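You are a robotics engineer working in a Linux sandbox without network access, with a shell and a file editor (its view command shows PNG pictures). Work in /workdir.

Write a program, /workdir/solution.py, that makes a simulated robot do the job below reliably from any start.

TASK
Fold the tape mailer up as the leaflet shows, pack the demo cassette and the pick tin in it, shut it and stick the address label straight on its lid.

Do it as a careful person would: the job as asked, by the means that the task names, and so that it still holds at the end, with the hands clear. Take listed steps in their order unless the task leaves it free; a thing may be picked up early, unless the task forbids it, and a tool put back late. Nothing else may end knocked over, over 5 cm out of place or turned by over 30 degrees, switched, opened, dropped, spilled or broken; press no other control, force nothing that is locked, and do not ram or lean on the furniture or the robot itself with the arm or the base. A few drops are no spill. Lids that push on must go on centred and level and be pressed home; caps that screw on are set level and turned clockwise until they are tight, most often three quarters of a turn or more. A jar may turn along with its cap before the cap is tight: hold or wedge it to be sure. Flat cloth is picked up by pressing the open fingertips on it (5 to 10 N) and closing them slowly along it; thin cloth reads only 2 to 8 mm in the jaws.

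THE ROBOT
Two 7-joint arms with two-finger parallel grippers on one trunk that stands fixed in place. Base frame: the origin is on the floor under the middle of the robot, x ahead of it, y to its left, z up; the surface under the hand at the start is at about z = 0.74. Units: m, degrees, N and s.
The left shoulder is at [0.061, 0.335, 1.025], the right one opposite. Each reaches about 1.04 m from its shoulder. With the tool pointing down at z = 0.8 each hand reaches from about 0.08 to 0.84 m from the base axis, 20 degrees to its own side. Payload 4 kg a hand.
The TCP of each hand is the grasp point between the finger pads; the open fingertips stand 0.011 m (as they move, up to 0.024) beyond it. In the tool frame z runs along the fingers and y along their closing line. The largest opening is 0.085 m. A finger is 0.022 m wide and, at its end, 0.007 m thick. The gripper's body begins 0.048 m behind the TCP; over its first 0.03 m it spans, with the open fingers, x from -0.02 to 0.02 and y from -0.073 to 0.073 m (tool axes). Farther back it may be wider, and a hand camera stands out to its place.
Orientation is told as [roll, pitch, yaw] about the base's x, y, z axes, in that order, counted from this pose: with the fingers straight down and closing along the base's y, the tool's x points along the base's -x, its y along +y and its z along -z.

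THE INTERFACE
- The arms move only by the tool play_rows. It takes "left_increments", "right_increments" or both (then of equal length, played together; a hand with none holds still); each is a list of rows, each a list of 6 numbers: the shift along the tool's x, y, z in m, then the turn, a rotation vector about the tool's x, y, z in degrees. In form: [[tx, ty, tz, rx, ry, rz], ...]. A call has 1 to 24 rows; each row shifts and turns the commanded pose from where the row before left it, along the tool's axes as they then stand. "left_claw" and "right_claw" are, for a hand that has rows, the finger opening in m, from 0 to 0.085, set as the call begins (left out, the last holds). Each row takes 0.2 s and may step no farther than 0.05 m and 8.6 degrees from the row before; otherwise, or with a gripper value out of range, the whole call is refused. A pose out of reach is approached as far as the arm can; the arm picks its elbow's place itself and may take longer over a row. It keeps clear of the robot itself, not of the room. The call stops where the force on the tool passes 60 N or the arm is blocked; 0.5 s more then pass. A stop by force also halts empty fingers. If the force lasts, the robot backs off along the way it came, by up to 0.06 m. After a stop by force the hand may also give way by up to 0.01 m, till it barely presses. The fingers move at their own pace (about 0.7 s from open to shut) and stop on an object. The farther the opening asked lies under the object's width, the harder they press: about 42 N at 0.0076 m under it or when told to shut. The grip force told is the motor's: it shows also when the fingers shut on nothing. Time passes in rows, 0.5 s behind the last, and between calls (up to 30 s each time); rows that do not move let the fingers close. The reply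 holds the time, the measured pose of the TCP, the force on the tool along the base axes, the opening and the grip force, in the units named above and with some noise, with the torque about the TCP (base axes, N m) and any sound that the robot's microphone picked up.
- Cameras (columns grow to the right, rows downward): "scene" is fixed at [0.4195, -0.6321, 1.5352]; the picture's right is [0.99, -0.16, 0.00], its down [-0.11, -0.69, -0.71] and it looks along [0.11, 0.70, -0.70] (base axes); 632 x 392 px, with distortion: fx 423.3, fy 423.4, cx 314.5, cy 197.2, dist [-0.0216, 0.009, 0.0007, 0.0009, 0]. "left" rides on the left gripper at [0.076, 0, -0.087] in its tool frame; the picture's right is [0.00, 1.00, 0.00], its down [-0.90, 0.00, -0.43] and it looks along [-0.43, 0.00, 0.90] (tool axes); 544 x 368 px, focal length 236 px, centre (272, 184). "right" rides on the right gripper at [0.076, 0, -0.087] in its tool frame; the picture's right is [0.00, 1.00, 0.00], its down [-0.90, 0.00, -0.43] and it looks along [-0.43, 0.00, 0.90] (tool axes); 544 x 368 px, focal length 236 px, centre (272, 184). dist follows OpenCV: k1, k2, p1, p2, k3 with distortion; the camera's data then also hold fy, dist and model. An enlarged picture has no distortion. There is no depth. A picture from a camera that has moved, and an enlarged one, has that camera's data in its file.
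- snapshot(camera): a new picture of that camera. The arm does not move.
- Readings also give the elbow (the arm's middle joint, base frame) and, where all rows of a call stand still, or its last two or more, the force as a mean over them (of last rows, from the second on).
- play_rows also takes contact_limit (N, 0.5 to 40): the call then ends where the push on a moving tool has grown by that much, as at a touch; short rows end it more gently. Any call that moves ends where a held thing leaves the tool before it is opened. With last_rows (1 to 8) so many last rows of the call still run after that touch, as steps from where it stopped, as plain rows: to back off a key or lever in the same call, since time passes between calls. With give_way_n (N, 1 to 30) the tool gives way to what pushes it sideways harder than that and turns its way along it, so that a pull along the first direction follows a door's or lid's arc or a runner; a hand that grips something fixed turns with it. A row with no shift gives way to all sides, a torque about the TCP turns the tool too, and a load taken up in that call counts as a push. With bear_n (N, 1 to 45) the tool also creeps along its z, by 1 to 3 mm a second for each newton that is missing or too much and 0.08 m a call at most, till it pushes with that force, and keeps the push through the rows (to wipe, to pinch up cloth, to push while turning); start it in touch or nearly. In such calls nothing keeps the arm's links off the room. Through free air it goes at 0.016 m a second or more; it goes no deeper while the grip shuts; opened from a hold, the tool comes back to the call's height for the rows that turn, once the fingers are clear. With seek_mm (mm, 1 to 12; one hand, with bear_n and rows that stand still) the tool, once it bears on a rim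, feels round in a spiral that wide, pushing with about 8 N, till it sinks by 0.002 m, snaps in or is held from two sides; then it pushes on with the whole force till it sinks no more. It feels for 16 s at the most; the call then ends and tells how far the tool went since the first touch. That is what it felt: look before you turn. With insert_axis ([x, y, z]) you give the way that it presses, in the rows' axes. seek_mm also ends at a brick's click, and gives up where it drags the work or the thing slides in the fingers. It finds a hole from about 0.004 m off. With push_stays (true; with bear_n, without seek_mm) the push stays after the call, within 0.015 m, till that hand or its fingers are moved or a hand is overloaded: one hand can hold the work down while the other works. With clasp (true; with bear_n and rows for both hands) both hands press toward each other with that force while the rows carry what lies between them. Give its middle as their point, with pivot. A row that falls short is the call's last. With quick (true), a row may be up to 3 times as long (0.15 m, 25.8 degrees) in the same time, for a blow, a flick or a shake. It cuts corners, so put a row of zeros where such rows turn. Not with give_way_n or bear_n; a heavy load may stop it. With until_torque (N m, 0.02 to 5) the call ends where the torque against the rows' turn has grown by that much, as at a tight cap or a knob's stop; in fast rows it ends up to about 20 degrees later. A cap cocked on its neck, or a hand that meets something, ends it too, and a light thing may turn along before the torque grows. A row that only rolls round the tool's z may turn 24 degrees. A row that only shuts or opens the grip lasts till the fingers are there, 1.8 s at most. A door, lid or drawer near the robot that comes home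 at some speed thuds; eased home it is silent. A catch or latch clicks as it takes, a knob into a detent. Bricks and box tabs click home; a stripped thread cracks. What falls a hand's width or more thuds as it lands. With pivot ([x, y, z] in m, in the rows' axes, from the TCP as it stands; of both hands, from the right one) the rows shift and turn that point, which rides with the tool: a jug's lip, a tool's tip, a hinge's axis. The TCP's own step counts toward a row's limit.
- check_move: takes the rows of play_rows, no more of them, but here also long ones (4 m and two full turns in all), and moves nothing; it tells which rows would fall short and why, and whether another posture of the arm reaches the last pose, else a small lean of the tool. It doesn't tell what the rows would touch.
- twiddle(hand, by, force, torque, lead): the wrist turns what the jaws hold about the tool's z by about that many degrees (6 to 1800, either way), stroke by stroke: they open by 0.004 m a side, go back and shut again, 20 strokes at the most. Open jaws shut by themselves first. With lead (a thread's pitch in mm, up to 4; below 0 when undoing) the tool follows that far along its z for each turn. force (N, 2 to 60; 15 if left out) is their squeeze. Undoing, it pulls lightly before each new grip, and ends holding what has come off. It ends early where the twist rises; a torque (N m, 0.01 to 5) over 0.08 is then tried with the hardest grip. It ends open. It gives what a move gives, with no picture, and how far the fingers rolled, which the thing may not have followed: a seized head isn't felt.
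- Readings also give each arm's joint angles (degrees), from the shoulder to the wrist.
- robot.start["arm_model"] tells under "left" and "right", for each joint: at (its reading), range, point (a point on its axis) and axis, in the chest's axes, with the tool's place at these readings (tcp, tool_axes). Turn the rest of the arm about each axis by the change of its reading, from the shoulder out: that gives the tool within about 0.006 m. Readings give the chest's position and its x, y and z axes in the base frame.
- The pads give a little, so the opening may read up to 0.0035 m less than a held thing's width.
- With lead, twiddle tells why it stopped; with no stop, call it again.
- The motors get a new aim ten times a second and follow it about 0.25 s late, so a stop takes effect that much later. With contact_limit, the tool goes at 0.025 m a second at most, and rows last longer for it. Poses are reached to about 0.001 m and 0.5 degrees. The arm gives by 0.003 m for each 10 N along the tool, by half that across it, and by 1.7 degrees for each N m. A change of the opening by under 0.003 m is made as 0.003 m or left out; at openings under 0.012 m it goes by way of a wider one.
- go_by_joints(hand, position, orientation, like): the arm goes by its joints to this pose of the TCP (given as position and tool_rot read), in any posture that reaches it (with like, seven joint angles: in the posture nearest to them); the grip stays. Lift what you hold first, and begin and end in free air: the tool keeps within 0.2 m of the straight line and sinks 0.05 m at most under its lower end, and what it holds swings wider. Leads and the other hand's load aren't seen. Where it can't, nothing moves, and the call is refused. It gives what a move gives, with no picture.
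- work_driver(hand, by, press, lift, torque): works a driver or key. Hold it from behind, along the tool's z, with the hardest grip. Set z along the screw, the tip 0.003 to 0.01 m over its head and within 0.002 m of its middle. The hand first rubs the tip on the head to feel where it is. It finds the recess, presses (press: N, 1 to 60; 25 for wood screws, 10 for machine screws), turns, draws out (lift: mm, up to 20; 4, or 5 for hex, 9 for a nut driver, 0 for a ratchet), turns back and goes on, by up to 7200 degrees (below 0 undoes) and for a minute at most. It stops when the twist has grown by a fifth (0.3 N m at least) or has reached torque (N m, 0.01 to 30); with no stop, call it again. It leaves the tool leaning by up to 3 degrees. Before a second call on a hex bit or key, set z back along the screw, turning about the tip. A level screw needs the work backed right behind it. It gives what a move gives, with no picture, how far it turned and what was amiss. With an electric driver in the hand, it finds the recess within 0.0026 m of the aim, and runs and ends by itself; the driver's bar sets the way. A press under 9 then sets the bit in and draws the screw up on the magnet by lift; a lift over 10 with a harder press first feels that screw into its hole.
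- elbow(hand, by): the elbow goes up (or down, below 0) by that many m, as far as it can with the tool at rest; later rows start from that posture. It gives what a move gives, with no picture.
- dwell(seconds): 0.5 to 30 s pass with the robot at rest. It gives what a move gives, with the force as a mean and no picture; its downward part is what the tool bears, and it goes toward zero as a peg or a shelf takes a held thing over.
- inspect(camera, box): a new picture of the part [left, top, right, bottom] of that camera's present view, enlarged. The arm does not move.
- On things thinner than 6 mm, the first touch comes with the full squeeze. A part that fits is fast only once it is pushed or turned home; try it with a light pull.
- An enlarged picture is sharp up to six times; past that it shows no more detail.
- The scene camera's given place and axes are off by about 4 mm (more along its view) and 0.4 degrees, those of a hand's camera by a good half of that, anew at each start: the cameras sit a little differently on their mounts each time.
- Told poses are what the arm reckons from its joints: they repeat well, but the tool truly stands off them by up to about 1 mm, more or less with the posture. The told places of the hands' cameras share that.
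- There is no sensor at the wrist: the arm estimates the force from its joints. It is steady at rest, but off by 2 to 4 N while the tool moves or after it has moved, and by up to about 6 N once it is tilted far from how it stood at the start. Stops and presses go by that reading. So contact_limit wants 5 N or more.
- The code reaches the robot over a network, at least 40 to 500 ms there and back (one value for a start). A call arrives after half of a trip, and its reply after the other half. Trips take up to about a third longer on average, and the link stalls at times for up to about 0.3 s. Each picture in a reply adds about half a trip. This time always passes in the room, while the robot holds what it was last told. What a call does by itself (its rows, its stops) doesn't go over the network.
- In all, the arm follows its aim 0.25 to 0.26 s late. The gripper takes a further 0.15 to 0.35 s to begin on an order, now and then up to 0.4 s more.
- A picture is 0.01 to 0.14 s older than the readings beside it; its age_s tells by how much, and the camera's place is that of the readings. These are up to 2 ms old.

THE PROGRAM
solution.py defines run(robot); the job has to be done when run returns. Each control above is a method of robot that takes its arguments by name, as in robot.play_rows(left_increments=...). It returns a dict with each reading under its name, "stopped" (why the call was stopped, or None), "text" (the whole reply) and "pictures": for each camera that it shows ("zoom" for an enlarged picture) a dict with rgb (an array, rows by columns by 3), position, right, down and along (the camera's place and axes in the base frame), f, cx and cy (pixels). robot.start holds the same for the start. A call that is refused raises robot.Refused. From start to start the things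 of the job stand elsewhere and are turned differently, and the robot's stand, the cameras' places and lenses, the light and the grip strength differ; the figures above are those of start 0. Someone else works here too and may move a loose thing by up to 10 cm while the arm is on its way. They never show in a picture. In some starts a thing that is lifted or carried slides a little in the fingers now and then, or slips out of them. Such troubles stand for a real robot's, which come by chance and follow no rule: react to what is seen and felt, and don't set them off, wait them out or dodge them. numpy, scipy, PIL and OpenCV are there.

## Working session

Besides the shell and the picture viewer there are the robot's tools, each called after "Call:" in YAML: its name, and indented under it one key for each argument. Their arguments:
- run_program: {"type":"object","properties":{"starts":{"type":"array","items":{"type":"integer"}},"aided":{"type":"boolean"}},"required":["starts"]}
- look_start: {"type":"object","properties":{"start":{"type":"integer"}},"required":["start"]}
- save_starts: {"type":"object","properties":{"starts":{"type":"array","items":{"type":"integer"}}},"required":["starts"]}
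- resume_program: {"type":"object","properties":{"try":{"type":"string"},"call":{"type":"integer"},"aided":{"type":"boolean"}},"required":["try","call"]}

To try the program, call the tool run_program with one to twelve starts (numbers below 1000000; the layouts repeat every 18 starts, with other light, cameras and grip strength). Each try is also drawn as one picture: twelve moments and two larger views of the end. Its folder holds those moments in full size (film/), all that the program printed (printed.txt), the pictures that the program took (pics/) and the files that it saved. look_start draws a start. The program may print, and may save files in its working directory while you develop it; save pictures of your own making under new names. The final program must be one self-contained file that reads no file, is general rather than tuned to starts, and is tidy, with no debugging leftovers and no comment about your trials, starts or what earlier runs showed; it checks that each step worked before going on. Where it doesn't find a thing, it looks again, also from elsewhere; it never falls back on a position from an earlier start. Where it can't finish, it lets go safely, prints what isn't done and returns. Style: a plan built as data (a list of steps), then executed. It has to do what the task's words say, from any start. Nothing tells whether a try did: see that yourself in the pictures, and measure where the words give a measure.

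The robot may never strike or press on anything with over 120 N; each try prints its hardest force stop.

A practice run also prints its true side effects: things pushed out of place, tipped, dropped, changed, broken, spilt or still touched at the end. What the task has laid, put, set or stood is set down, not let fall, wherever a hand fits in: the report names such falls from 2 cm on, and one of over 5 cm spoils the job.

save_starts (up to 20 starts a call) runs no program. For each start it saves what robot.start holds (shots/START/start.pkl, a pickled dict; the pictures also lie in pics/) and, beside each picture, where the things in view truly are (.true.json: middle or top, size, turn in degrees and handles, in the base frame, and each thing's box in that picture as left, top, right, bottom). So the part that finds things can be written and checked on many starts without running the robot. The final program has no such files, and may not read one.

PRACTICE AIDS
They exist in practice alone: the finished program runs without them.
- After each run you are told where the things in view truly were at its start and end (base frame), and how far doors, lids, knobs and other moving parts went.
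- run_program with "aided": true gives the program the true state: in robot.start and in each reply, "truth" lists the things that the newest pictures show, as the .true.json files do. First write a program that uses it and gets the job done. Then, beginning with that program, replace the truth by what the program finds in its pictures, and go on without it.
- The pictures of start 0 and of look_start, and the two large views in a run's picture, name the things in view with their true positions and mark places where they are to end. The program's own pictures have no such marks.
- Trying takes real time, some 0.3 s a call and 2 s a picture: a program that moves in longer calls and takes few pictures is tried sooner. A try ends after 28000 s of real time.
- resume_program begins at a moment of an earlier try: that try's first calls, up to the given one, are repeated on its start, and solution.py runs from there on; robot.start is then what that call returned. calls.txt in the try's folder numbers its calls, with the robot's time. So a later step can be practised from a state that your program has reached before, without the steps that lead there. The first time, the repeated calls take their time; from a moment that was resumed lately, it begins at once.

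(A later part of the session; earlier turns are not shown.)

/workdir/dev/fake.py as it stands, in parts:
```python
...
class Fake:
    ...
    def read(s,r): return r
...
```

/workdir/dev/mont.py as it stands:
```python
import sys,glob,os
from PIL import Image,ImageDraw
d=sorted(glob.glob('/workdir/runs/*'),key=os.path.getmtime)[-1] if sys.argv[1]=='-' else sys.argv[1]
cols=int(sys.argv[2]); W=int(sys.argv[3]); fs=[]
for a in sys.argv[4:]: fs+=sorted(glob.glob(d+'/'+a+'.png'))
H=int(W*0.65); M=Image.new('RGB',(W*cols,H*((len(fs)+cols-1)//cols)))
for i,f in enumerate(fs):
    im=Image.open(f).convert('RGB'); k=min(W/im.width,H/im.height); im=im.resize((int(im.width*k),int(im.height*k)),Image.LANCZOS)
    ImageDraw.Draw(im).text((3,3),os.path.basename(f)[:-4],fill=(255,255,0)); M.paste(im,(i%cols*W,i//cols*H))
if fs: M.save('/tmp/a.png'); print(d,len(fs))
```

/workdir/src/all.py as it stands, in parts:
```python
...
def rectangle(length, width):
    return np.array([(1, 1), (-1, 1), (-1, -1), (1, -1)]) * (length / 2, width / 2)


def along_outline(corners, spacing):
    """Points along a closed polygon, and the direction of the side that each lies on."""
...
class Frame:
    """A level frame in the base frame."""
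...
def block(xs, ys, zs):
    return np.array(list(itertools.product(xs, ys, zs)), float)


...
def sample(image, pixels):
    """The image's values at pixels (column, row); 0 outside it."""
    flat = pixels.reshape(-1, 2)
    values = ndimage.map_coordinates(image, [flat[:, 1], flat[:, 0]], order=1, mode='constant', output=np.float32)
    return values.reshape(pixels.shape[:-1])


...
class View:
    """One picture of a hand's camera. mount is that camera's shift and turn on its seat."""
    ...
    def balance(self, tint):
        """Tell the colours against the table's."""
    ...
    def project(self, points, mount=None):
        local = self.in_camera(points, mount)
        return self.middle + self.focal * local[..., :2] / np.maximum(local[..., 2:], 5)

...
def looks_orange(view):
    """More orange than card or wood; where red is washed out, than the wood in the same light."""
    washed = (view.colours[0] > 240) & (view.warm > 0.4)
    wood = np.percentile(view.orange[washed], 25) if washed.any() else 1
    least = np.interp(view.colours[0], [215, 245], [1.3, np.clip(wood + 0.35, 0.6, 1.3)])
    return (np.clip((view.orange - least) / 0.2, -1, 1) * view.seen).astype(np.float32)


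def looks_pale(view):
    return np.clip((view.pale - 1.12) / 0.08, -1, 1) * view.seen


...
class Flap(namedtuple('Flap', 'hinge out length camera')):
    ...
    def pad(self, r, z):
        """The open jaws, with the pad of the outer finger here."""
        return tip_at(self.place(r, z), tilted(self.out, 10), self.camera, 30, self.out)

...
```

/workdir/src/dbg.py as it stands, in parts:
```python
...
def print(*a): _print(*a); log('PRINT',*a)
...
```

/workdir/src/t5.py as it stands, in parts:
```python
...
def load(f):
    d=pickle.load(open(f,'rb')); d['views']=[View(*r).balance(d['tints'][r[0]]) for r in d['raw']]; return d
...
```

```bash
cd /workdir/src && cat p2_vision.py
```

```text
# --------------------------------------------------------------------------------------- vision

def sample(image, pixels):
    """The image's values at pixels (column, row); 0 outside it."""
    flat = pixels.reshape(-1, 2)
    values = ndimage.map_coordinates(image, [flat[:, 1], flat[:, 0]], order=1, mode='constant', output=np.float32)
    return values.reshape(pixels.shape[:-1])


def table_tint(views):
    """The table's colour (logs of red and green over blue): the bluest large part of its middle."""
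    xs, ys = np.arange(450, 720, 5), np.arange(-300, 300, 5)
    colours = np.stack([from_above(views, [view.colours[k] * view.seen for view in views], xs, ys, TABLE_HEIGHT)
                        for k in range(3)], axis=-1).reshape(-1, 3)
    logs = np.log(colours[colours.min(axis=1) > 70])
    tints = logs[:, :2] - logs[:, 2:]
    low, high = np.percentile(tints[:, 0], [10, 35])
    return np.median(tints[(tints[:, 0] >= low) & (tints[:, 0] <= high)], axis=0)


class View:
    """One picture of a hand's camera. mount is that camera's shift and turn on its seat."""

    def __init__(self, hand, picture, mount, hidden_by):
        self.hand, self.mount = hand, mount
        self.centre = np.array(picture['position']) * 1000
        self.axes = np.array([picture['right'], picture['down'], picture['along']])
        self.focal, self.middle = picture['f'], np.array([picture['cx'], picture['cy']]) - 0.5
        self.size = picture['rgb'].shape[:2]
        self.colours = np.moveaxis(cv2.GaussianBlur(picture['rgb'].astype(np.float32), (0, 0), 0.6) + 2, 2, 0)
        robot = ndimage.binary_dilation(self.silhouette(hidden_by), iterations=4)
        self.seen = (~robot & (self.colours.max(axis=0) > 32)).astype(np.float32)

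    def balance(self, tint):
        """Tell the colours against the table's."""
        red, green, blue = self.colours / np.exp([*tint, 0]).astype(np.float32)[:, None, None]
        self.warm = np.log(red / blue) / 0.6           # 0 on the table, 1 on card and wood
        self.orange = np.log(red / green) / 0.27       # 1 on card and wood, 2 on the tin
        greyish = (np.abs(self.warm) < 0.2) & (self.seen > 0)
        usual = min(np.percentile(blue[greyish], 60), 205) if greyish.any() else 160
        self.pale = blue / usual                       # 1 on the table, over 1.2 on white paper
        self.excess = (red - blue) / usual             # 0 on the table, whatever its shade
        self.card = np.clip((self.warm - 0.55) / 0.2, -1, 1) * self.seen
        return self

    def in_camera(self, points, mount=None):
        mount = self.mount if mount is None else mount
        local = (points - self.centre) @ self.axes.T - mount[:3]
        return local + np.cross(local, np.radians(mount[3:]))

    def project(self, points, mount=None):
        local = self.in_camera(points, mount)
        return self.middle + self.focal * local[..., :2] / np.maximum(local[..., 2:], 5)

    def silhouette(self, pieces, scale=1):
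        mask = np.zeros([int(n * scale) for n in self.size], np.uint8)
        for piece in pieces:
            piece = piece[self.in_camera(piece)[:, 2] > 15]
            if len(piece) > 2:
                pixels = ((self.project(piece) + 0.5) * scale - 0.5) * 8
                cv2.fillConvexPoly(mask, cv2.convexHull(np.round(pixels).astype(np.int32)), 1, shift=3)
        return mask


def looks_like_card(view):
    return view.card


def looks_like_table(view):
    grey = (np.abs(view.warm) < 0.2) & (np.abs(view.orange) < 0.45) & (view.pale > 0.6) & (view.pale < 1.28)
    return ndimage.binary_opening(grey & (view.seen > 0), iterations=2).astype(np.float32)


def looks_orange(view):
    """More orange than card or wood; where red is washed out, than the wood in the same light."""
    washed = (view.colours[0] > 240) & (view.warm > 0.4)
    wood = np.percentile(view.orange[washed], 25) if washed.any() else 1
    least = np.interp(view.colours[0], [215, 245], [1.3, np.clip(wood + 0.35, 0.6, 1.3)])
    return (np.clip((view.orange - least) / 0.2, -1, 1) * view.seen).astype(np.float32)


def looks_pale(view):
    return np.clip((view.pale - 1.12) / 0.08, -1, 1) * view.seen


def from_above(views, images, xs, ys, z):
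    """Each view's image laid on the level grid xs by ys at height z."""
    grid = np.stack(np.meshgrid(xs, ys, [z], indexing='ij'), axis=-1)[:, :, 0]
    return np.array([sample(image, view.project(grid)) for view, image in zip(views, images)])


def mean_from_above(views, looks, xs, ys, z):
    """How each cell of a level grid looks, over the views that see it, and how many do."""
    seen = from_above(views, [view.seen for view in views], xs, ys, z).sum(axis=0)
    return from_above(views, [looks(view) for view in views], xs, ys, z).sum(axis=0) / np.maximum(seen, 1), seen


def find_flat(views, looks, outlines, heights, area, cell, yaws):
    """The best place for a flat shape that looks so while its surroundings do not: (frame, contrast)."""
    radius = int(max(np.linalg.norm(outline, axis=1).max() for outline in outlines) / cell) + 5
    xs, ys = (np.arange(low - radius * cell, high + (radius + 1) * cell, cell) for low, high in area)
    templates = []
    for yaw in yaws:
        inside = np.zeros((2 * radius + 1,) * 2, np.uint8)
        for outline in outlines:
            corners = outline @ Frame(0, 0, 0, yaw).axes[:2, :2].T / cell + radius
            cv2.fillConvexPoly(inside, np.round(corners[:, ::-1] * 8).astype(np.int32), 1, shift=3)
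        ring = ndimage.binary_dilation(inside, iterations=4) & (inside == 0)
        templates.append((inside / inside.sum() - ring / ring.sum()).astype(np.float32) / 2)
    best = (None, -np.inf)
    for z in heights:
        evidence = mean_from_above(views, looks, xs, ys, z)[0]
        for yaw, template in zip(yaws, templates):
            _, contrast, _, (j, i) = cv2.minMaxLoc(cv2.matchTemplate(evidence, template, cv2.TM_CCORR))
            if contrast > best[1]:
                best = (Frame(xs[i + radius], ys[j + radius], z, yaw), contrast)
    return best


def fit_top(views, looks, size, frame, slack=3.0):
    """Settle a rectangle of this size on the edges of what looks so: (frame, contrast)."""
    images = [cv2.GaussianBlur(looks(view), (0, 0), 0.8) for view in views]
    points, ways = along_outline(rectangle(*size), 2.5)
    out = ways[:, ::-1] * (1, -1)
    bands = np.pad([points + out * d for d in (-3.5, -1.5, 1.5, 3.5)], ((0, 0), (0, 0), (0, 1)))

    def contrast(values):
        world = Frame(*values).points(bands)
        steps = [sample(image, view.project(world)) for view, image in zip(views, images)]
        seen = sum(sample(view.seen, view.project(world)).mean() for view in views)
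        return sum(step[:2].mean() - step[2:].mean() for step in steps) / (2 * max(seen, 0.7))

    start = np.array([*frame.origin, frame.yaw])
    found = optimize.minimize(lambda v: 0.01 * ((v[2] - start[2]) / slack) ** 2 - contrast(v), start, method='Nelder-Mead',
                              options={'initial_simplex': start + np.vstack([np.zeros(4), 3 * np.eye(4)]), 'xatol': 0.1})
    return Frame(*found.x), contrast(found.x)


Thing = namedtuple('Thing', 'name looks size height')
TIN = Thing('pick tin', looks_orange, (58, 40), 18)
CASSETTE = Thing('cassette', looks_pale, (97, 17), 70)       # it is known by the white part of its spine
LABEL = Thing('address label', looks_pale, (80, 56), 76)     # on its feeder
BOARD = 11


def find_thing(views, thing, table, near, span):
    """The frame of a thing's top, on the table or on the wooden board: (frame, contrast)."""
    area = [(middle - span, middle + span) for middle in near[:2]]
    heights = table + thing.height + np.array([0] if thing is LABEL else [0, BOARD])
    top = find_flat(views, thing.looks, [rectangle(*thing.size)], heights, area, 3, range(0, 180, 6))[0]
    if thing is not LABEL:
        ring = np.pad(along_outline(rectangle(*np.add(thing.size, 22)), 4)[0], ((0, 0), (0, 1)), constant_values=-thing.height)
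        wooden = sum(sample(view.seen * (view.warm > 0.5), view.project(top.points(ring))).sum() for view in views)
        bare = sum(sample(looks_like_table(view), view.project(top.points(ring))).sum() for view in views)
        top.origin[2] = heights[int(wooden > bare)]
    return fit_top(views, thing.looks, thing.size, top, 3 if thing is LABEL else 0.3)


def unpack(values):
    return Frame(*values[:4]), dict(zip(HINGES, values[4:]))


def pack(frame, folds):
    return np.array([*frame.origin, frame.yaw, *(folds[name] for name in HINGES)], float)


def cover_card(views, values, options):
    """Try each option (a place in values, changes to it) and keep what covers most card and least else."""
    images = [cv2.resize(view.card, None, fx=0.5, fy=0.5, interpolation=cv2.INTER_AREA) for view in views]

    def cover(trial):
        pieces = mailer_pieces(*unpack(trial))
        return sum(image[view.silhouette(pieces, 0.5) > 0].sum() for view, image in zip(views, images))

    for place, changes in options:
        trials = values + np.outer([0, *changes], np.arange(len(values)) == place)
        values = max(trials, key=lambda trial: cover(trial) - 0.3 * abs(trial - values)[place] - 20 * (trial != values)[place])
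    return values


def match_edges(view, values, window):
    """Pair the model's outline with the card's edges: (rim points, their faces, normals, edge pixels, tried)."""
    frame, folds = unpack(values)
    points, ways, normals = mailer_rims(frame, folds)
    pixels = view.project(points)
    across = (view.project(points + ways) - pixels)[:, ::-1] * (1, -1)
    across /= np.linalg.norm(across, axis=1, keepdims=True) + 1e-9
    mask = view.silhouette(mailer_pieces(frame, folds), 4)

    def covered(at):
        return sample(mask, (at + 0.5) * 4 - 0.5) > 0.5

    across *= np.where(covered(pixels + 3.5 * across), -1, 1)[:, None]
    faces = np.sign(np.sum((view.project(points + normals) - pixels) * across, axis=1)) * CARD / 2
    pixels = view.project(points + normals * faces[:, None])
    outer = ~covered(pixels + 0.5 * across) & ~covered(pixels + 4 * across) & covered(pixels - 3.5 * across)
    outer &= (sample(view.seen, pixels + 3 * across) > 0.9) & (sample(view.seen, pixels - 3 * across) > 0.9)
    chosen = np.flatnonzero(outer)
    offsets = np.arange(-window - 3, window + 3.1, 0.5)
    lines = pixels[chosen, None] + offsets[:, None] * across[chosen, None]
    warm, excess, seen = (sample(image, lines) for image in (view.warm, view.excess, view.seen))
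    inside, outside = warm[:, :-12], warm[:, 12:]
    edge = (inside > 0.7) & (outside < 0.4) & (warm[:, 6:-6] >= 0.5) & (warm[:, 7:-5] < 0.5)
    edge &= (seen[:, :-12] > 0.9) & (seen[:, 12:] > 0.9)
    nearest = np.argmin(np.where(edge, np.abs(offsets[6:-6]), np.inf), axis=1)
    rows = np.flatnonzero(edge.any(axis=1))
    span = nearest[rows, None] + np.arange(13)
    ramp = excess[rows[:, None], span]
    ramp = np.clip((ramp - ramp[:, -1:]) / np.maximum(ramp[:, :1] - ramp[:, -1:], 0.02), 0, 1)
    found = offsets[span[:, 0]] + 0.5 * (ramp.sum(axis=1) - 0.5)
    chosen, tried = chosen[rows], len(chosen)
    return chosen, faces[chosen], across[chosen], pixels[chosen] + found[:, None] * across[chosen], tried


def fit_mailer(views, values, spread, mounts=None):
    """Fit the model to the card's edges. Each value is held near its start by its spread; with
    mounts, the cameras' seats are fitted too. Gives the values, their doubt, and how many edges agree."""
    n, hands = len(values), list(mounts or ())
    start = np.concatenate([values] + [np.zeros(6) for _ in hands] + [np.zeros(len(views))])
    spread = np.concatenate([spread] + [[2.5] * 3 + [0.3] * 3 for _ in hands] + [np.full(len(views), 0.15)])
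    now = start.copy()

    def misfit(trial, matches):
        points, _, normals = mailer_rims(*unpack(trial[:n]))
        parts = []
        for view, swell, (chosen, faces, across, edges, _) in zip(views, trial[-len(views):], matches):
            mount = trial[n + 6 * hands.index(view.hand):][:6] if hands else None
            pixels = view.project(points[chosen] + normals[chosen] * faces[:, None], mount)
            parts.append(np.sum((pixels - edges) * across, axis=1) + swell)
        return np.concatenate(parts)

    for window in (12, 8, 5, 3, 3):
        matches = [match_edges(view, now[:n], window) for view in views]
        errors = misfit(now, matches)
        slopes = np.column_stack([misfit(now + step, matches) - errors for step in np.eye(len(now)) * 0.05]) / 0.05
        change = np.zeros(len(now))
        for _ in range(6):
            weights = 0.3 / (1 + ((errors + slopes @ change) / (window / 4)) ** 2) ** 2
            normal = slopes.T @ (slopes * weights[:, None]) + np.diag(spread ** -2.0)
            change = -np.linalg.solve(normal, slopes.T @ (weights * errors) + (now - start) / spread ** 2)
        now += change
        for k, hand in enumerate(hands):
            mounts[hand][:] = now[n + 6 * k:][:6]
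    agreeing = int(np.sum(np.abs(misfit(now, matches)) < 1.2))
    return now[:n], np.sqrt(np.diag(np.linalg.inv(normal)))[:n], agreeing / max(sum(match[-1] for match in matches), 1)
```

```bash
cd /workdir && ls runs/084_start41/pics | grep png | tail -24 | tr '\n' ' '; ls runs/084_start41/film
```

```text
410_left.png 411_right.png 432_left.png 433_right.png 435_left.png 436_right.png 438_right.png 440_right.png 449_left.png 451_left.png 465_left.png 466_right.png 469_right.png 471_right.png 473_right.png 475_right.png 477_left.png 478_right.png 480_right.png 482_right.png 484_right.png 486_right.png 488_left.png 489_right.png 00_0s.png
01_26s.png
02_66s.png
03_90s.png
04_141s.png
05_177s.png
06_255s.png
07_323s.png
08_450s.png
09_555s.png
10_723s.png
11_787s.png
```

```bash
cd /workdir && python3 dev/mont.py /workdir/runs 3 620 '084_start41/pics/449_left.png' '084_start41/pics/451_left.png' '084_start41/pics/465_left.png' '084_start41/pics/466_right.png' '084_start41/film/10*' '084_start41/film/11*'
```

```text
/workdir/runs 2
```

View /tmp/a.png

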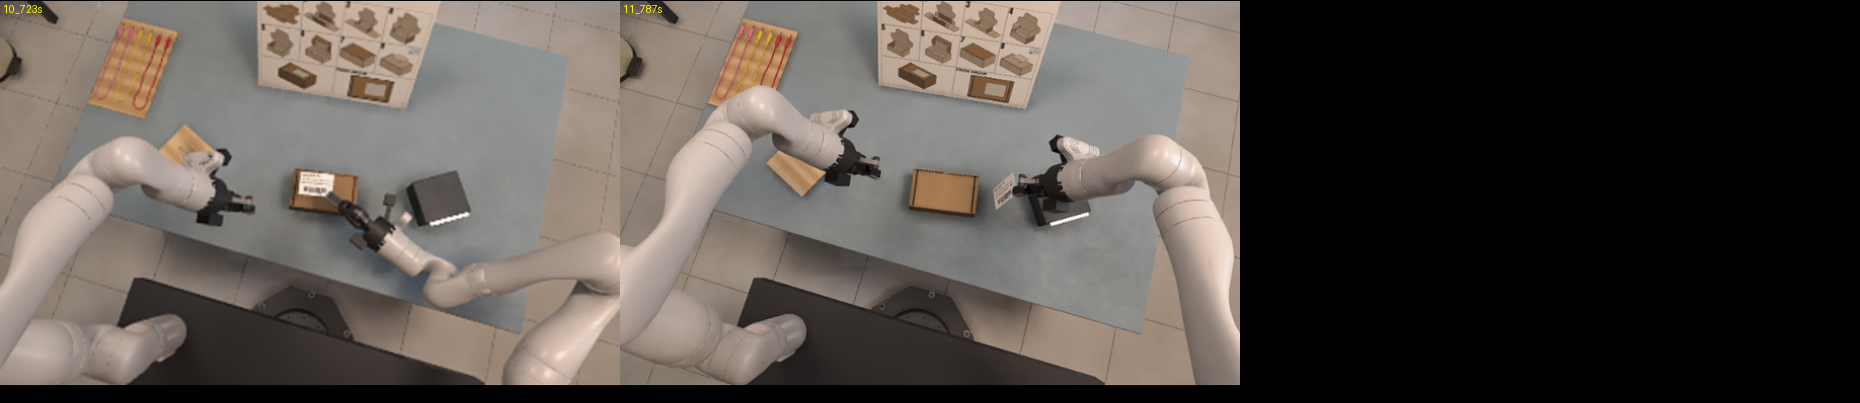

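```bash
cd /workdir && cat dev/mont.py; python3 dev/mont.py /workdir/runs 3 620 '084_start41/pics/449_left' '084_start41/pics/451_left' '084_start41/pics/465_left' '084_start41/pics/466_right' '084_start49/film/10*' '084_start49/film/11*'; ls runs/073_start9; grep -n "STEP 15" -A12 runs/073_start9/log.txt
```

```text
import sys,glob,os
from PIL import Image,ImageDraw
d=sorted(glob.glob('/workdir/runs/*'),key=os.path.getmtime)[-1] if sys.argv[1]=='-' else sys.argv[1]
cols=int(sys.argv[2]); W=int(sys.argv[3]); fs=[]
for a in sys.argv[4:]: fs+=sorted(glob.glob(d+'/'+a+'.png'))
H=int(W*0.65); M=Image.new('RGB',(W*cols,H*((len(fs)+cols-1)//cols)))
for i,f in enumerate(fs):
    im=Image.open(f).convert('RGB'); k=min(W/im.width,H/im.height); im=im.resize((int(im.width*k),int(im.height*k)),Image.LANCZOS)
    ImageDraw.Draw(im).text((3,3),os.path.basename(f)[:-4],fill=(255,255,0)); M.paste(im,(i%cols*W,i//cols*H))
if fs: M.save('/tmp/a.png'); print(d,len(fs))
/workdir/runs 6
calls.txt
film
film.png
find021.pkl
find024.pkl
find036.pkl
log.txt
look007.pkl
look008.pkl
look009.pkl
look010.pkl
look011.pkl
look012.pkl
look013.pkl
look014.pkl
look015.pkl
look016.pkl
look017.pkl
look018.pkl
look019.pkl
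look020.pkl
look022.pkl
look023.pkl
look025.pkl
look026.pkl
look027.pkl
look028.pkl
look029.pkl
look030.pkl
look031.pkl
look032.pkl
look033.pkl
look034.pkl
look035.pkl
look037.pkl
pics
printed.txt
solution.py
state02.pkl
state03.pkl
state04.pkl
state05.pkl
state06.pkl
state07.pkl
state08.pkl
state09.pkl
state10.pkl
state11.pkl
state12.pkl
state13.pkl
```

View /tmp/a.png

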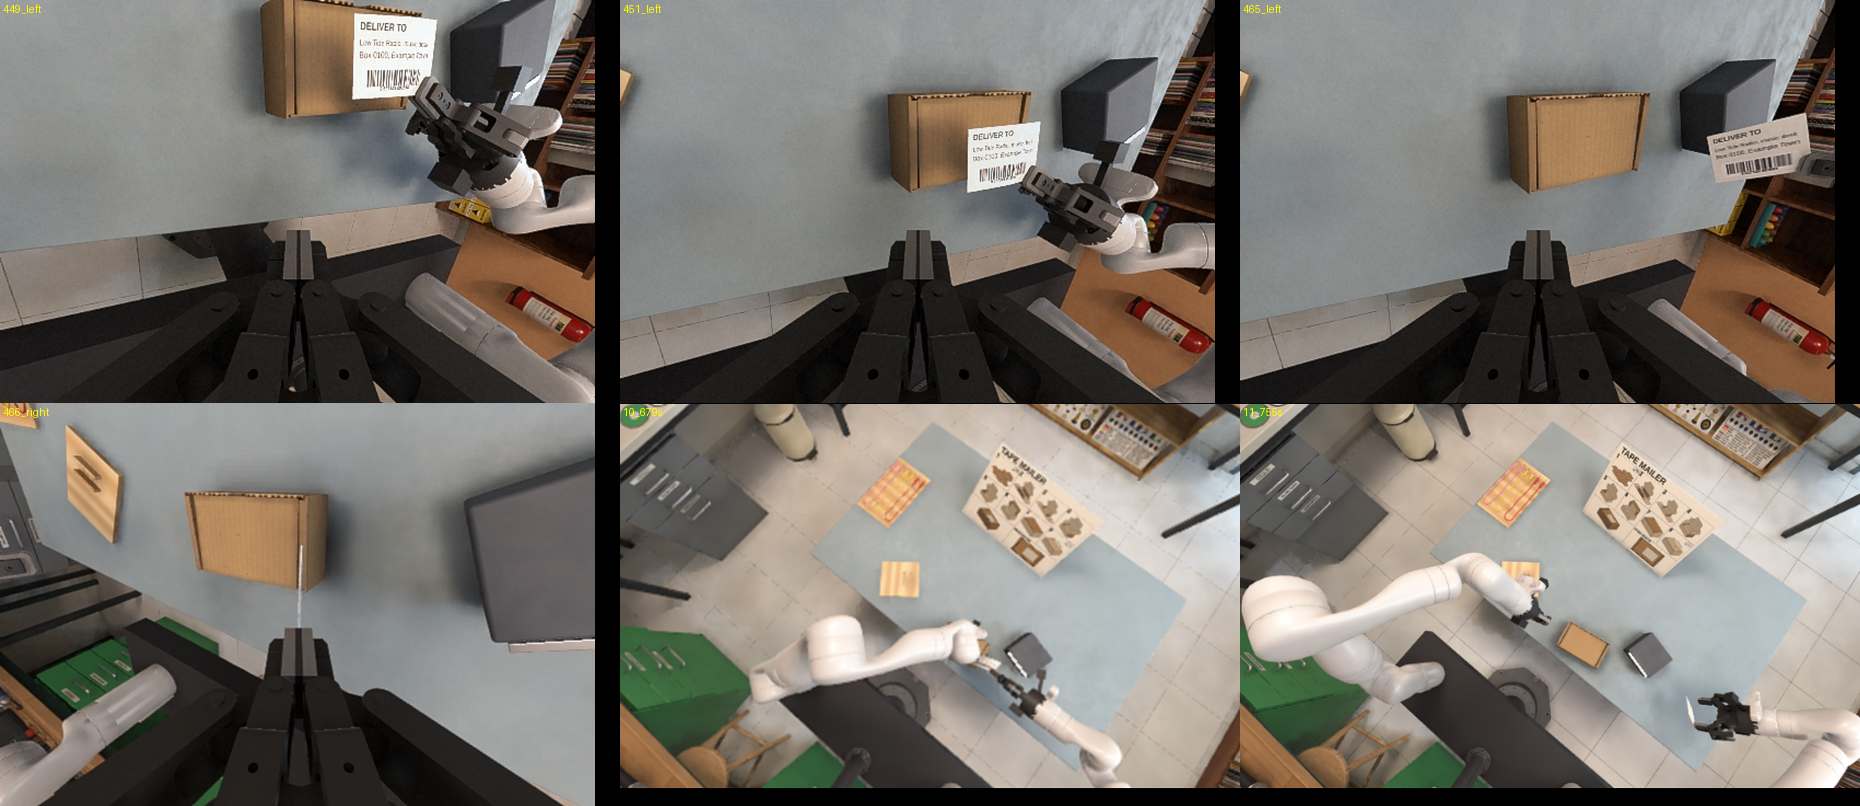

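```bash
cd /workdir && sed -n '/^LABEL_CORNER/,/^# ----/p' runs/073_start9/solution.py; sed -n '/^class StickLabel/,/^# ----/p' runs/073_start9/solution.py; tail -12 runs/073_start9/log.txt; ls -d runs/069* runs/068*; ls dev/*.py | tr '\n' ' '
```

```text
LABEL_CORNER = np.array([28, -19, 0])
LABEL_PLACE = Frame(20, 0, LID_TOP, 180)       # as the leaflet shows it


def holding_label(pitch, roll, rise=0, gap=0, pivot=LABEL_CORNER):
    """The hand at the label's free corner, in the label's frame; it pitches about the short side and rolls about the long."""
    tipped = turn(-Y, pitch) @ turn(-X, roll)
    return tip_at(pivot + tipped @ (LABEL_CORNER - pivot) + Z * rise, tipped @ level(-8), tipped @ level(82), gap)


def lay_label(arms, folds, hand):
    """Set the label's far end on the lid, pin it there with the other hand and draw the fingers out from under it."""
    pin = OTHER[hand]

    def laying(rise):
        return LABEL_PLACE.pose(holding_label(26, 0, rise, pivot=np.array([-40, 0, 0])))

    def pinning(rise):
        return tip_on(np.array([52, 0, LID_TOP + rise]), Z, lean(25), FRONT)

    arms.go(hand, laying(50), laying(15), step=25)
    arms.go(hand, laying(-1), step=4)
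    arms.go(pin, pinning(40), pinning(8), gap=0)
    arms.go(pin, pinning(-2), step=3)
    arms.jaws(hand, 14)
    arms.go(hand, laying(-1).backed(30), step=4)
    arms.go(hand, laying(30).backed(80))
    arms.go(pin, pinning(30), step=10)


def press_label(arms, folds, hand):
    """Dab the label down all over; a wipe would drag the box."""
    dabs = [tip_on(LABEL_PLACE.points([x, y, rise]), Z, lean(8 * SIDE[hand]), FRONT)
            for x in (-28, 0, 28) for y in (0, -17, 17) for rise in (6, -3, -3, 6)]
    arms.go(hand, dabs[0].shifted(Z * 25), gap=0)
    arms.go(hand, *dabs, step=10)


# ------------------------------------------------------------------------------------------ job
class StickLabel:
    name, hand, slide, result = 'stick the label on', 'right', False, {}
    ways = [[partial(lay_label, hand='right'), partial(press_label, hand='left')]]

    def attempt(self, job):
        arms, hand = job.arms, self.hand
        label = job.locate(LABEL, hand)
        arms.frame = min((Frame(*label.origin, label.yaw + half) for half in (0, 180)), key=lambda frame: frame.axes[1, 0])
        corner = holding_label(4, 10, gap=20)
        arms.go(hand, tip_at((60, -80, 60), tilted((1, -0.5, 0), 60), np.array([0.3, 1, 1])),
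                holding_label(12, 10, 40, 20).backed(30), corner.backed(30), gap=20, step=40)
        arms.go(hand, corner, step=10)
        arms.pinch(hand, 0, 2)
        arms.go(hand, holding_label(4, 18, 8), holding_label(4, 22, 20), holding_label(4, 15, 40), step=4)
        arms.go(hand, holding_label(15, 0, 70), step=25)
        job.play(self.ways[0])

    def done(self, job):
        job.look()
        place = Frame(*job.mailer.points(LABEL_PLACE.origin), job.mailer.yaw)
        label, contrast = fit_top(job.views, LABEL.looks, LABEL.size, place, 1)
        return contrast > 0.4 and abs(wrap(label.yaw - place.yaw)) < 5


# ----------------------------------------------------------------------------------------- plan
   TEXT 363 stopped in row 4 (right hand): the held thing left the tool; the commanded pose is now the measured one
  look#33 c374 q0.99 (496 33 99) err [-0.8 -0.2] -0.2 front=88/? back=91/? lid=84/? tuck=94/? LfrontE=93/89 Ltop=34/95 Linner=94/84 RbackE=95/89 Rtop=87/78 Rinner=94/101 Rwing=86/89
  play c374 cost 0.11
  glance#34 c378 q0.92 (495 33 99) err [-1.1  0.7] -0.3 lid=84/91 tuck=94/88 LfrontE=93/89 Ltop=34/95 Linner=94/84 Rwing=86/89
  look#35 c392 q0.97 (496 33 99) err [-0.5  0.5] -0.1 front=88/? back=92/? lid=94/? tuck=86/? Ltop=34/95 Linner=94/84 RfrontE=83/89 RbackE=95/89 Rtop=87/78 Rinner=94/101 Rwing=86/89
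STEP 13 stick the label on call 392 t=624/1372
  find#36 address label 0.88 [ 460.2 -270.9  816. ] 105 err [-1.  0.  0.] 0.4
   width right 0.4
  play c401 cost 1.09
  look#37 c416 q0.97 (496 33 99) err [-0.2  0.1] -0.1 front=89/? back=92/? Ltop=34/95 Linner=94/84 RfrontE=83/89 RbackE=95/89 Rtop=87/78 Rinner=94/101 Rwing=86/89
PRINT The mailer is folded, packed, shut and labelled.
END call 416 real 1478
runs/068_start9
runs/069_start9
dev/c1.py dev/c2.py dev/c3.py dev/c4.py dev/c5.py dev/col.py dev/e1.py dev/e10.py dev/e11.py dev/e12.py dev/e13.py dev/e14.py dev/e15.py dev/e16.py dev/e17.py dev/e18.py dev/e19.py dev/e2.py dev/e20.py dev/e21.py dev/e22.py dev/e23.py dev/e24.py dev/e25.py dev/e26.py dev/e27.py dev/e28.py dev/e29.py dev/e3.py dev/e30.py dev/e31.py dev/e32.py dev/e33.py dev/e34.py dev/e35.py dev/e36.py dev/e37.py dev/e38.py dev/e39.py dev/e4.py dev/e40.py dev/e41.py dev/e42.py dev/e43.py dev/e44.py dev/e45.py dev/e46.py dev/e47.py dev/e48.py dev/e5.py dev/e6.py dev/e7.py dev/e8.py dev/e9.py dev/fake.py dev/feas.py dev/hd.py dev/mont.py dev/ortho.py dev/st.py dev/st2.py dev/st3.py dev/st4.py dev/xlib.py 
```

```bash
cd /workdir/src && cat > t12.py <<'E'
import pickle,sys
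exec(open('all.py').read())
np.set_printoptions(precision=1,suppress=True)
for f in sys.argv[1:]:
    d=pickle.load(open('/workdir/runs/'+f,'rb'))
    views=[View(*r).balance(d['tints'][r[0]]) for r in d['raw']]
    fr=Frame(*d['frame'])
    images=[cv2.GaussianBlur(looks_pale(v),(0,0),0.8) for v in views]
    points,ways=along_outline(rectangle(80,56),2.5); out=ways[:,::-1]*(1,-1)
    bands=np.pad([points+out*k for k in(-2,-.7,.7,2)],((0,0),(0,0),(0,1)))
    def c(v):
        w=fr.points(bands@Rotation.from_rotvec(np.radians(v[3:])).as_matrix().T+v[:3])
        st=[sample(i,V.project(w)) for V,i in zip(views,images)]
        return -sum(s[:2].mean()-s[2:].mean() for s in st)/4
    for s in ([-4.5,0,0,0,0,0],[0,0,-4,0,0,0]):
        r=optimize.minimize(c,s,method='Nelder-Mead',options={'initial_simplex':np.array(s)+np.vstack([np.zeros(6),2*np.eye(6)]),'maxiter':3000})
        print(f,r.x,r.fun)
    print([ (v.centre-fr.origin)@fr.axes for v in views])
E
python3 t12.py 084_start41/top039.pkl 084_start49/top041.pkl
```

```text
084_start41/top039.pkl [-1.2  0.3 -2.9 -5.4 -5.1  1. ] -0.6046805381774902
084_start41/top039.pkl [-1.2  0.3 -2.9 -5.3 -5.1  1. ] -0.6046798825263977
[array([-181.7,  -14.4,  166.9]), array([-182.5,   65.5,  167.3])]
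084_start49/top041.pkl [-1.1  1.6 -2.2 -4.7 -4.5  0.7] -0.5941259860992432
084_start49/top041.pkl [-1.1  1.6 -2.2 -4.7 -4.5  0.7] -0.5941163301467896
[array([-181.3,  -13.7,  167.4]), array([-182.5,   65.8,  166.7])]
```

```bash
cd /workdir/src && cat > t13.py <<'E'
import pickle,sys
exec(open('all.py').read())
from PIL import Image
ims=[]
for f in sys.argv[1:]:
    d=pickle.load(open('/workdir/runs/'+f,'rb'))
    for r in d['raw']:
        v=View(*r).balance(d['tints'][r[0]]); fr=Frame(*d['frame'])
        im=np.ascontiguousarray(r[1]['rgb']).copy()
        p=v.project(fr.points(np.pad(rectangle(*d['size']),((0,0),(0,1)))))
        cv2.polylines(im,[np.round(p*8).astype(np.int32)],True,(255,0,0),1,shift=3)
        m=(looks_pale(v) if d['size'][0]>60 else looks_orange(v))*127+127
        ims.append(np.vstack([im,np.repeat(m.astype(np.uint8)[...,None],3,2)]))
Image.fromarray(np.hstack(ims)).save('/tmp/a.png')
E
python3 t13.py 084_start44/top026.pkl 084_start41/top024.pkl 084_start49/top029.pkl
```

```text
(no output)
```

View /tmp/a.png

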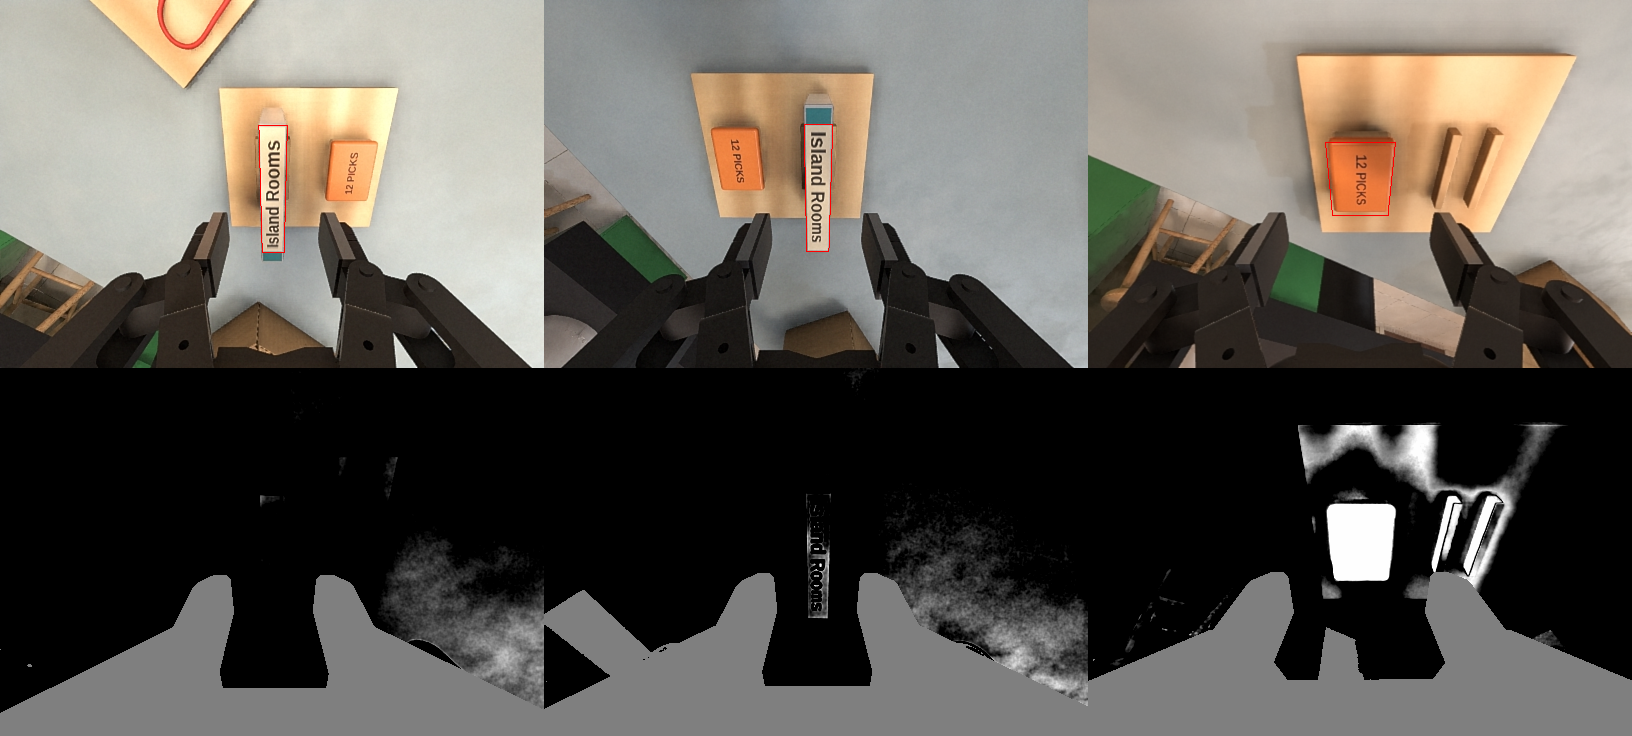

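```bash
cd /workdir/src && cat > t14.py <<'E'
import pickle,sys,glob
exec(open('all.py').read())
np.set_printoptions(precision=2,suppress=True,linewidth=200)
done=set()
for f in sorted(glob.glob('/workdir/runs/0[78]*/look*.pkl')):
    s=f.split('/')[3].split('_')[1]
    if s in done or int(f[-7:-4])>5: continue
    d=pickle.load(open(f,'rb'))
    if d['tag']!='survey': continue
    done.add(s); T=d['truth']
    views=[View(*r).balance(d['tints'][r[0]]) for r in d['raw']]
    def fr(n): t=T[n]; return Frame(t['centre'][0]*1000,t['centre'][1]*1000,t['foot_top_z'][1]*1000,t['yaw'])
    print(s,[T[n]['size'] for n in('pick tin','order board')] if len(done)==1 else '')
    for nm,pts in (('tin',fr('pick tin').points(block(np.linspace(-22,22,9),(-14,-11,11,14),[0]))),('wood',fr('pick tin').points(np.pad(along_outline(rectangle(58+50,40+24),4)[0],((0,0),(0,1)),constant_values=-18)))):
        o=[]
        for v in views:
            p=v.project(pts); ok=sample(v.seen,p)>.9
            if ok.mean()>.9: o.append('%3.0f %.2f %.2f'%tuple(np.median(sample(i,p)[ok]) for i in(v.colours[0],v.warm,v.orange)))
        print('  %4s'%nm,' | '.join(o))
E
python3 t14.py
```

```text
start9 [[0.058, 0.04, 0.018], [0.14, 0.15, 0.023]]
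   tin 249 1.34 1.48 | 239 1.30 1.45 | 244 1.36 1.43
  wood 241 0.75 0.70 | 254 0.88 0.83
start38 
   tin 250 1.41 1.57 | 235 1.59 1.74 | 248 1.51 1.67 | 244 1.49 1.65 | 257 1.51 1.42
  wood 237 0.79 0.76 | 218 0.87 0.85 | 230 0.86 0.83 | 255 0.86 0.77
start41 
   tin 246 1.94 2.15 | 222 2.17 2.36 | 234 2.20 2.37 | 232 2.11 2.31
  wood 207 0.94 0.93 | 191 1.00 1.01 | 204 1.02 1.01 | 209 0.90 0.88
start44 
   tin 246 1.16 1.24 | 257 1.08 1.12 | 257 0.96 0.96 | 256 1.02 0.90
  wood 244 0.79 0.72 | 254 0.59 0.44 | 256 0.55 0.37
start49 
   tin 257 1.48 1.51 | 257 1.36 1.25 | 257 1.39 1.28 |  56 -1.18 -2.53
  wood 240 0.81 0.80 | 235 0.63 0.53 | 248 0.72 0.61 | 180 0.36 0.39
```

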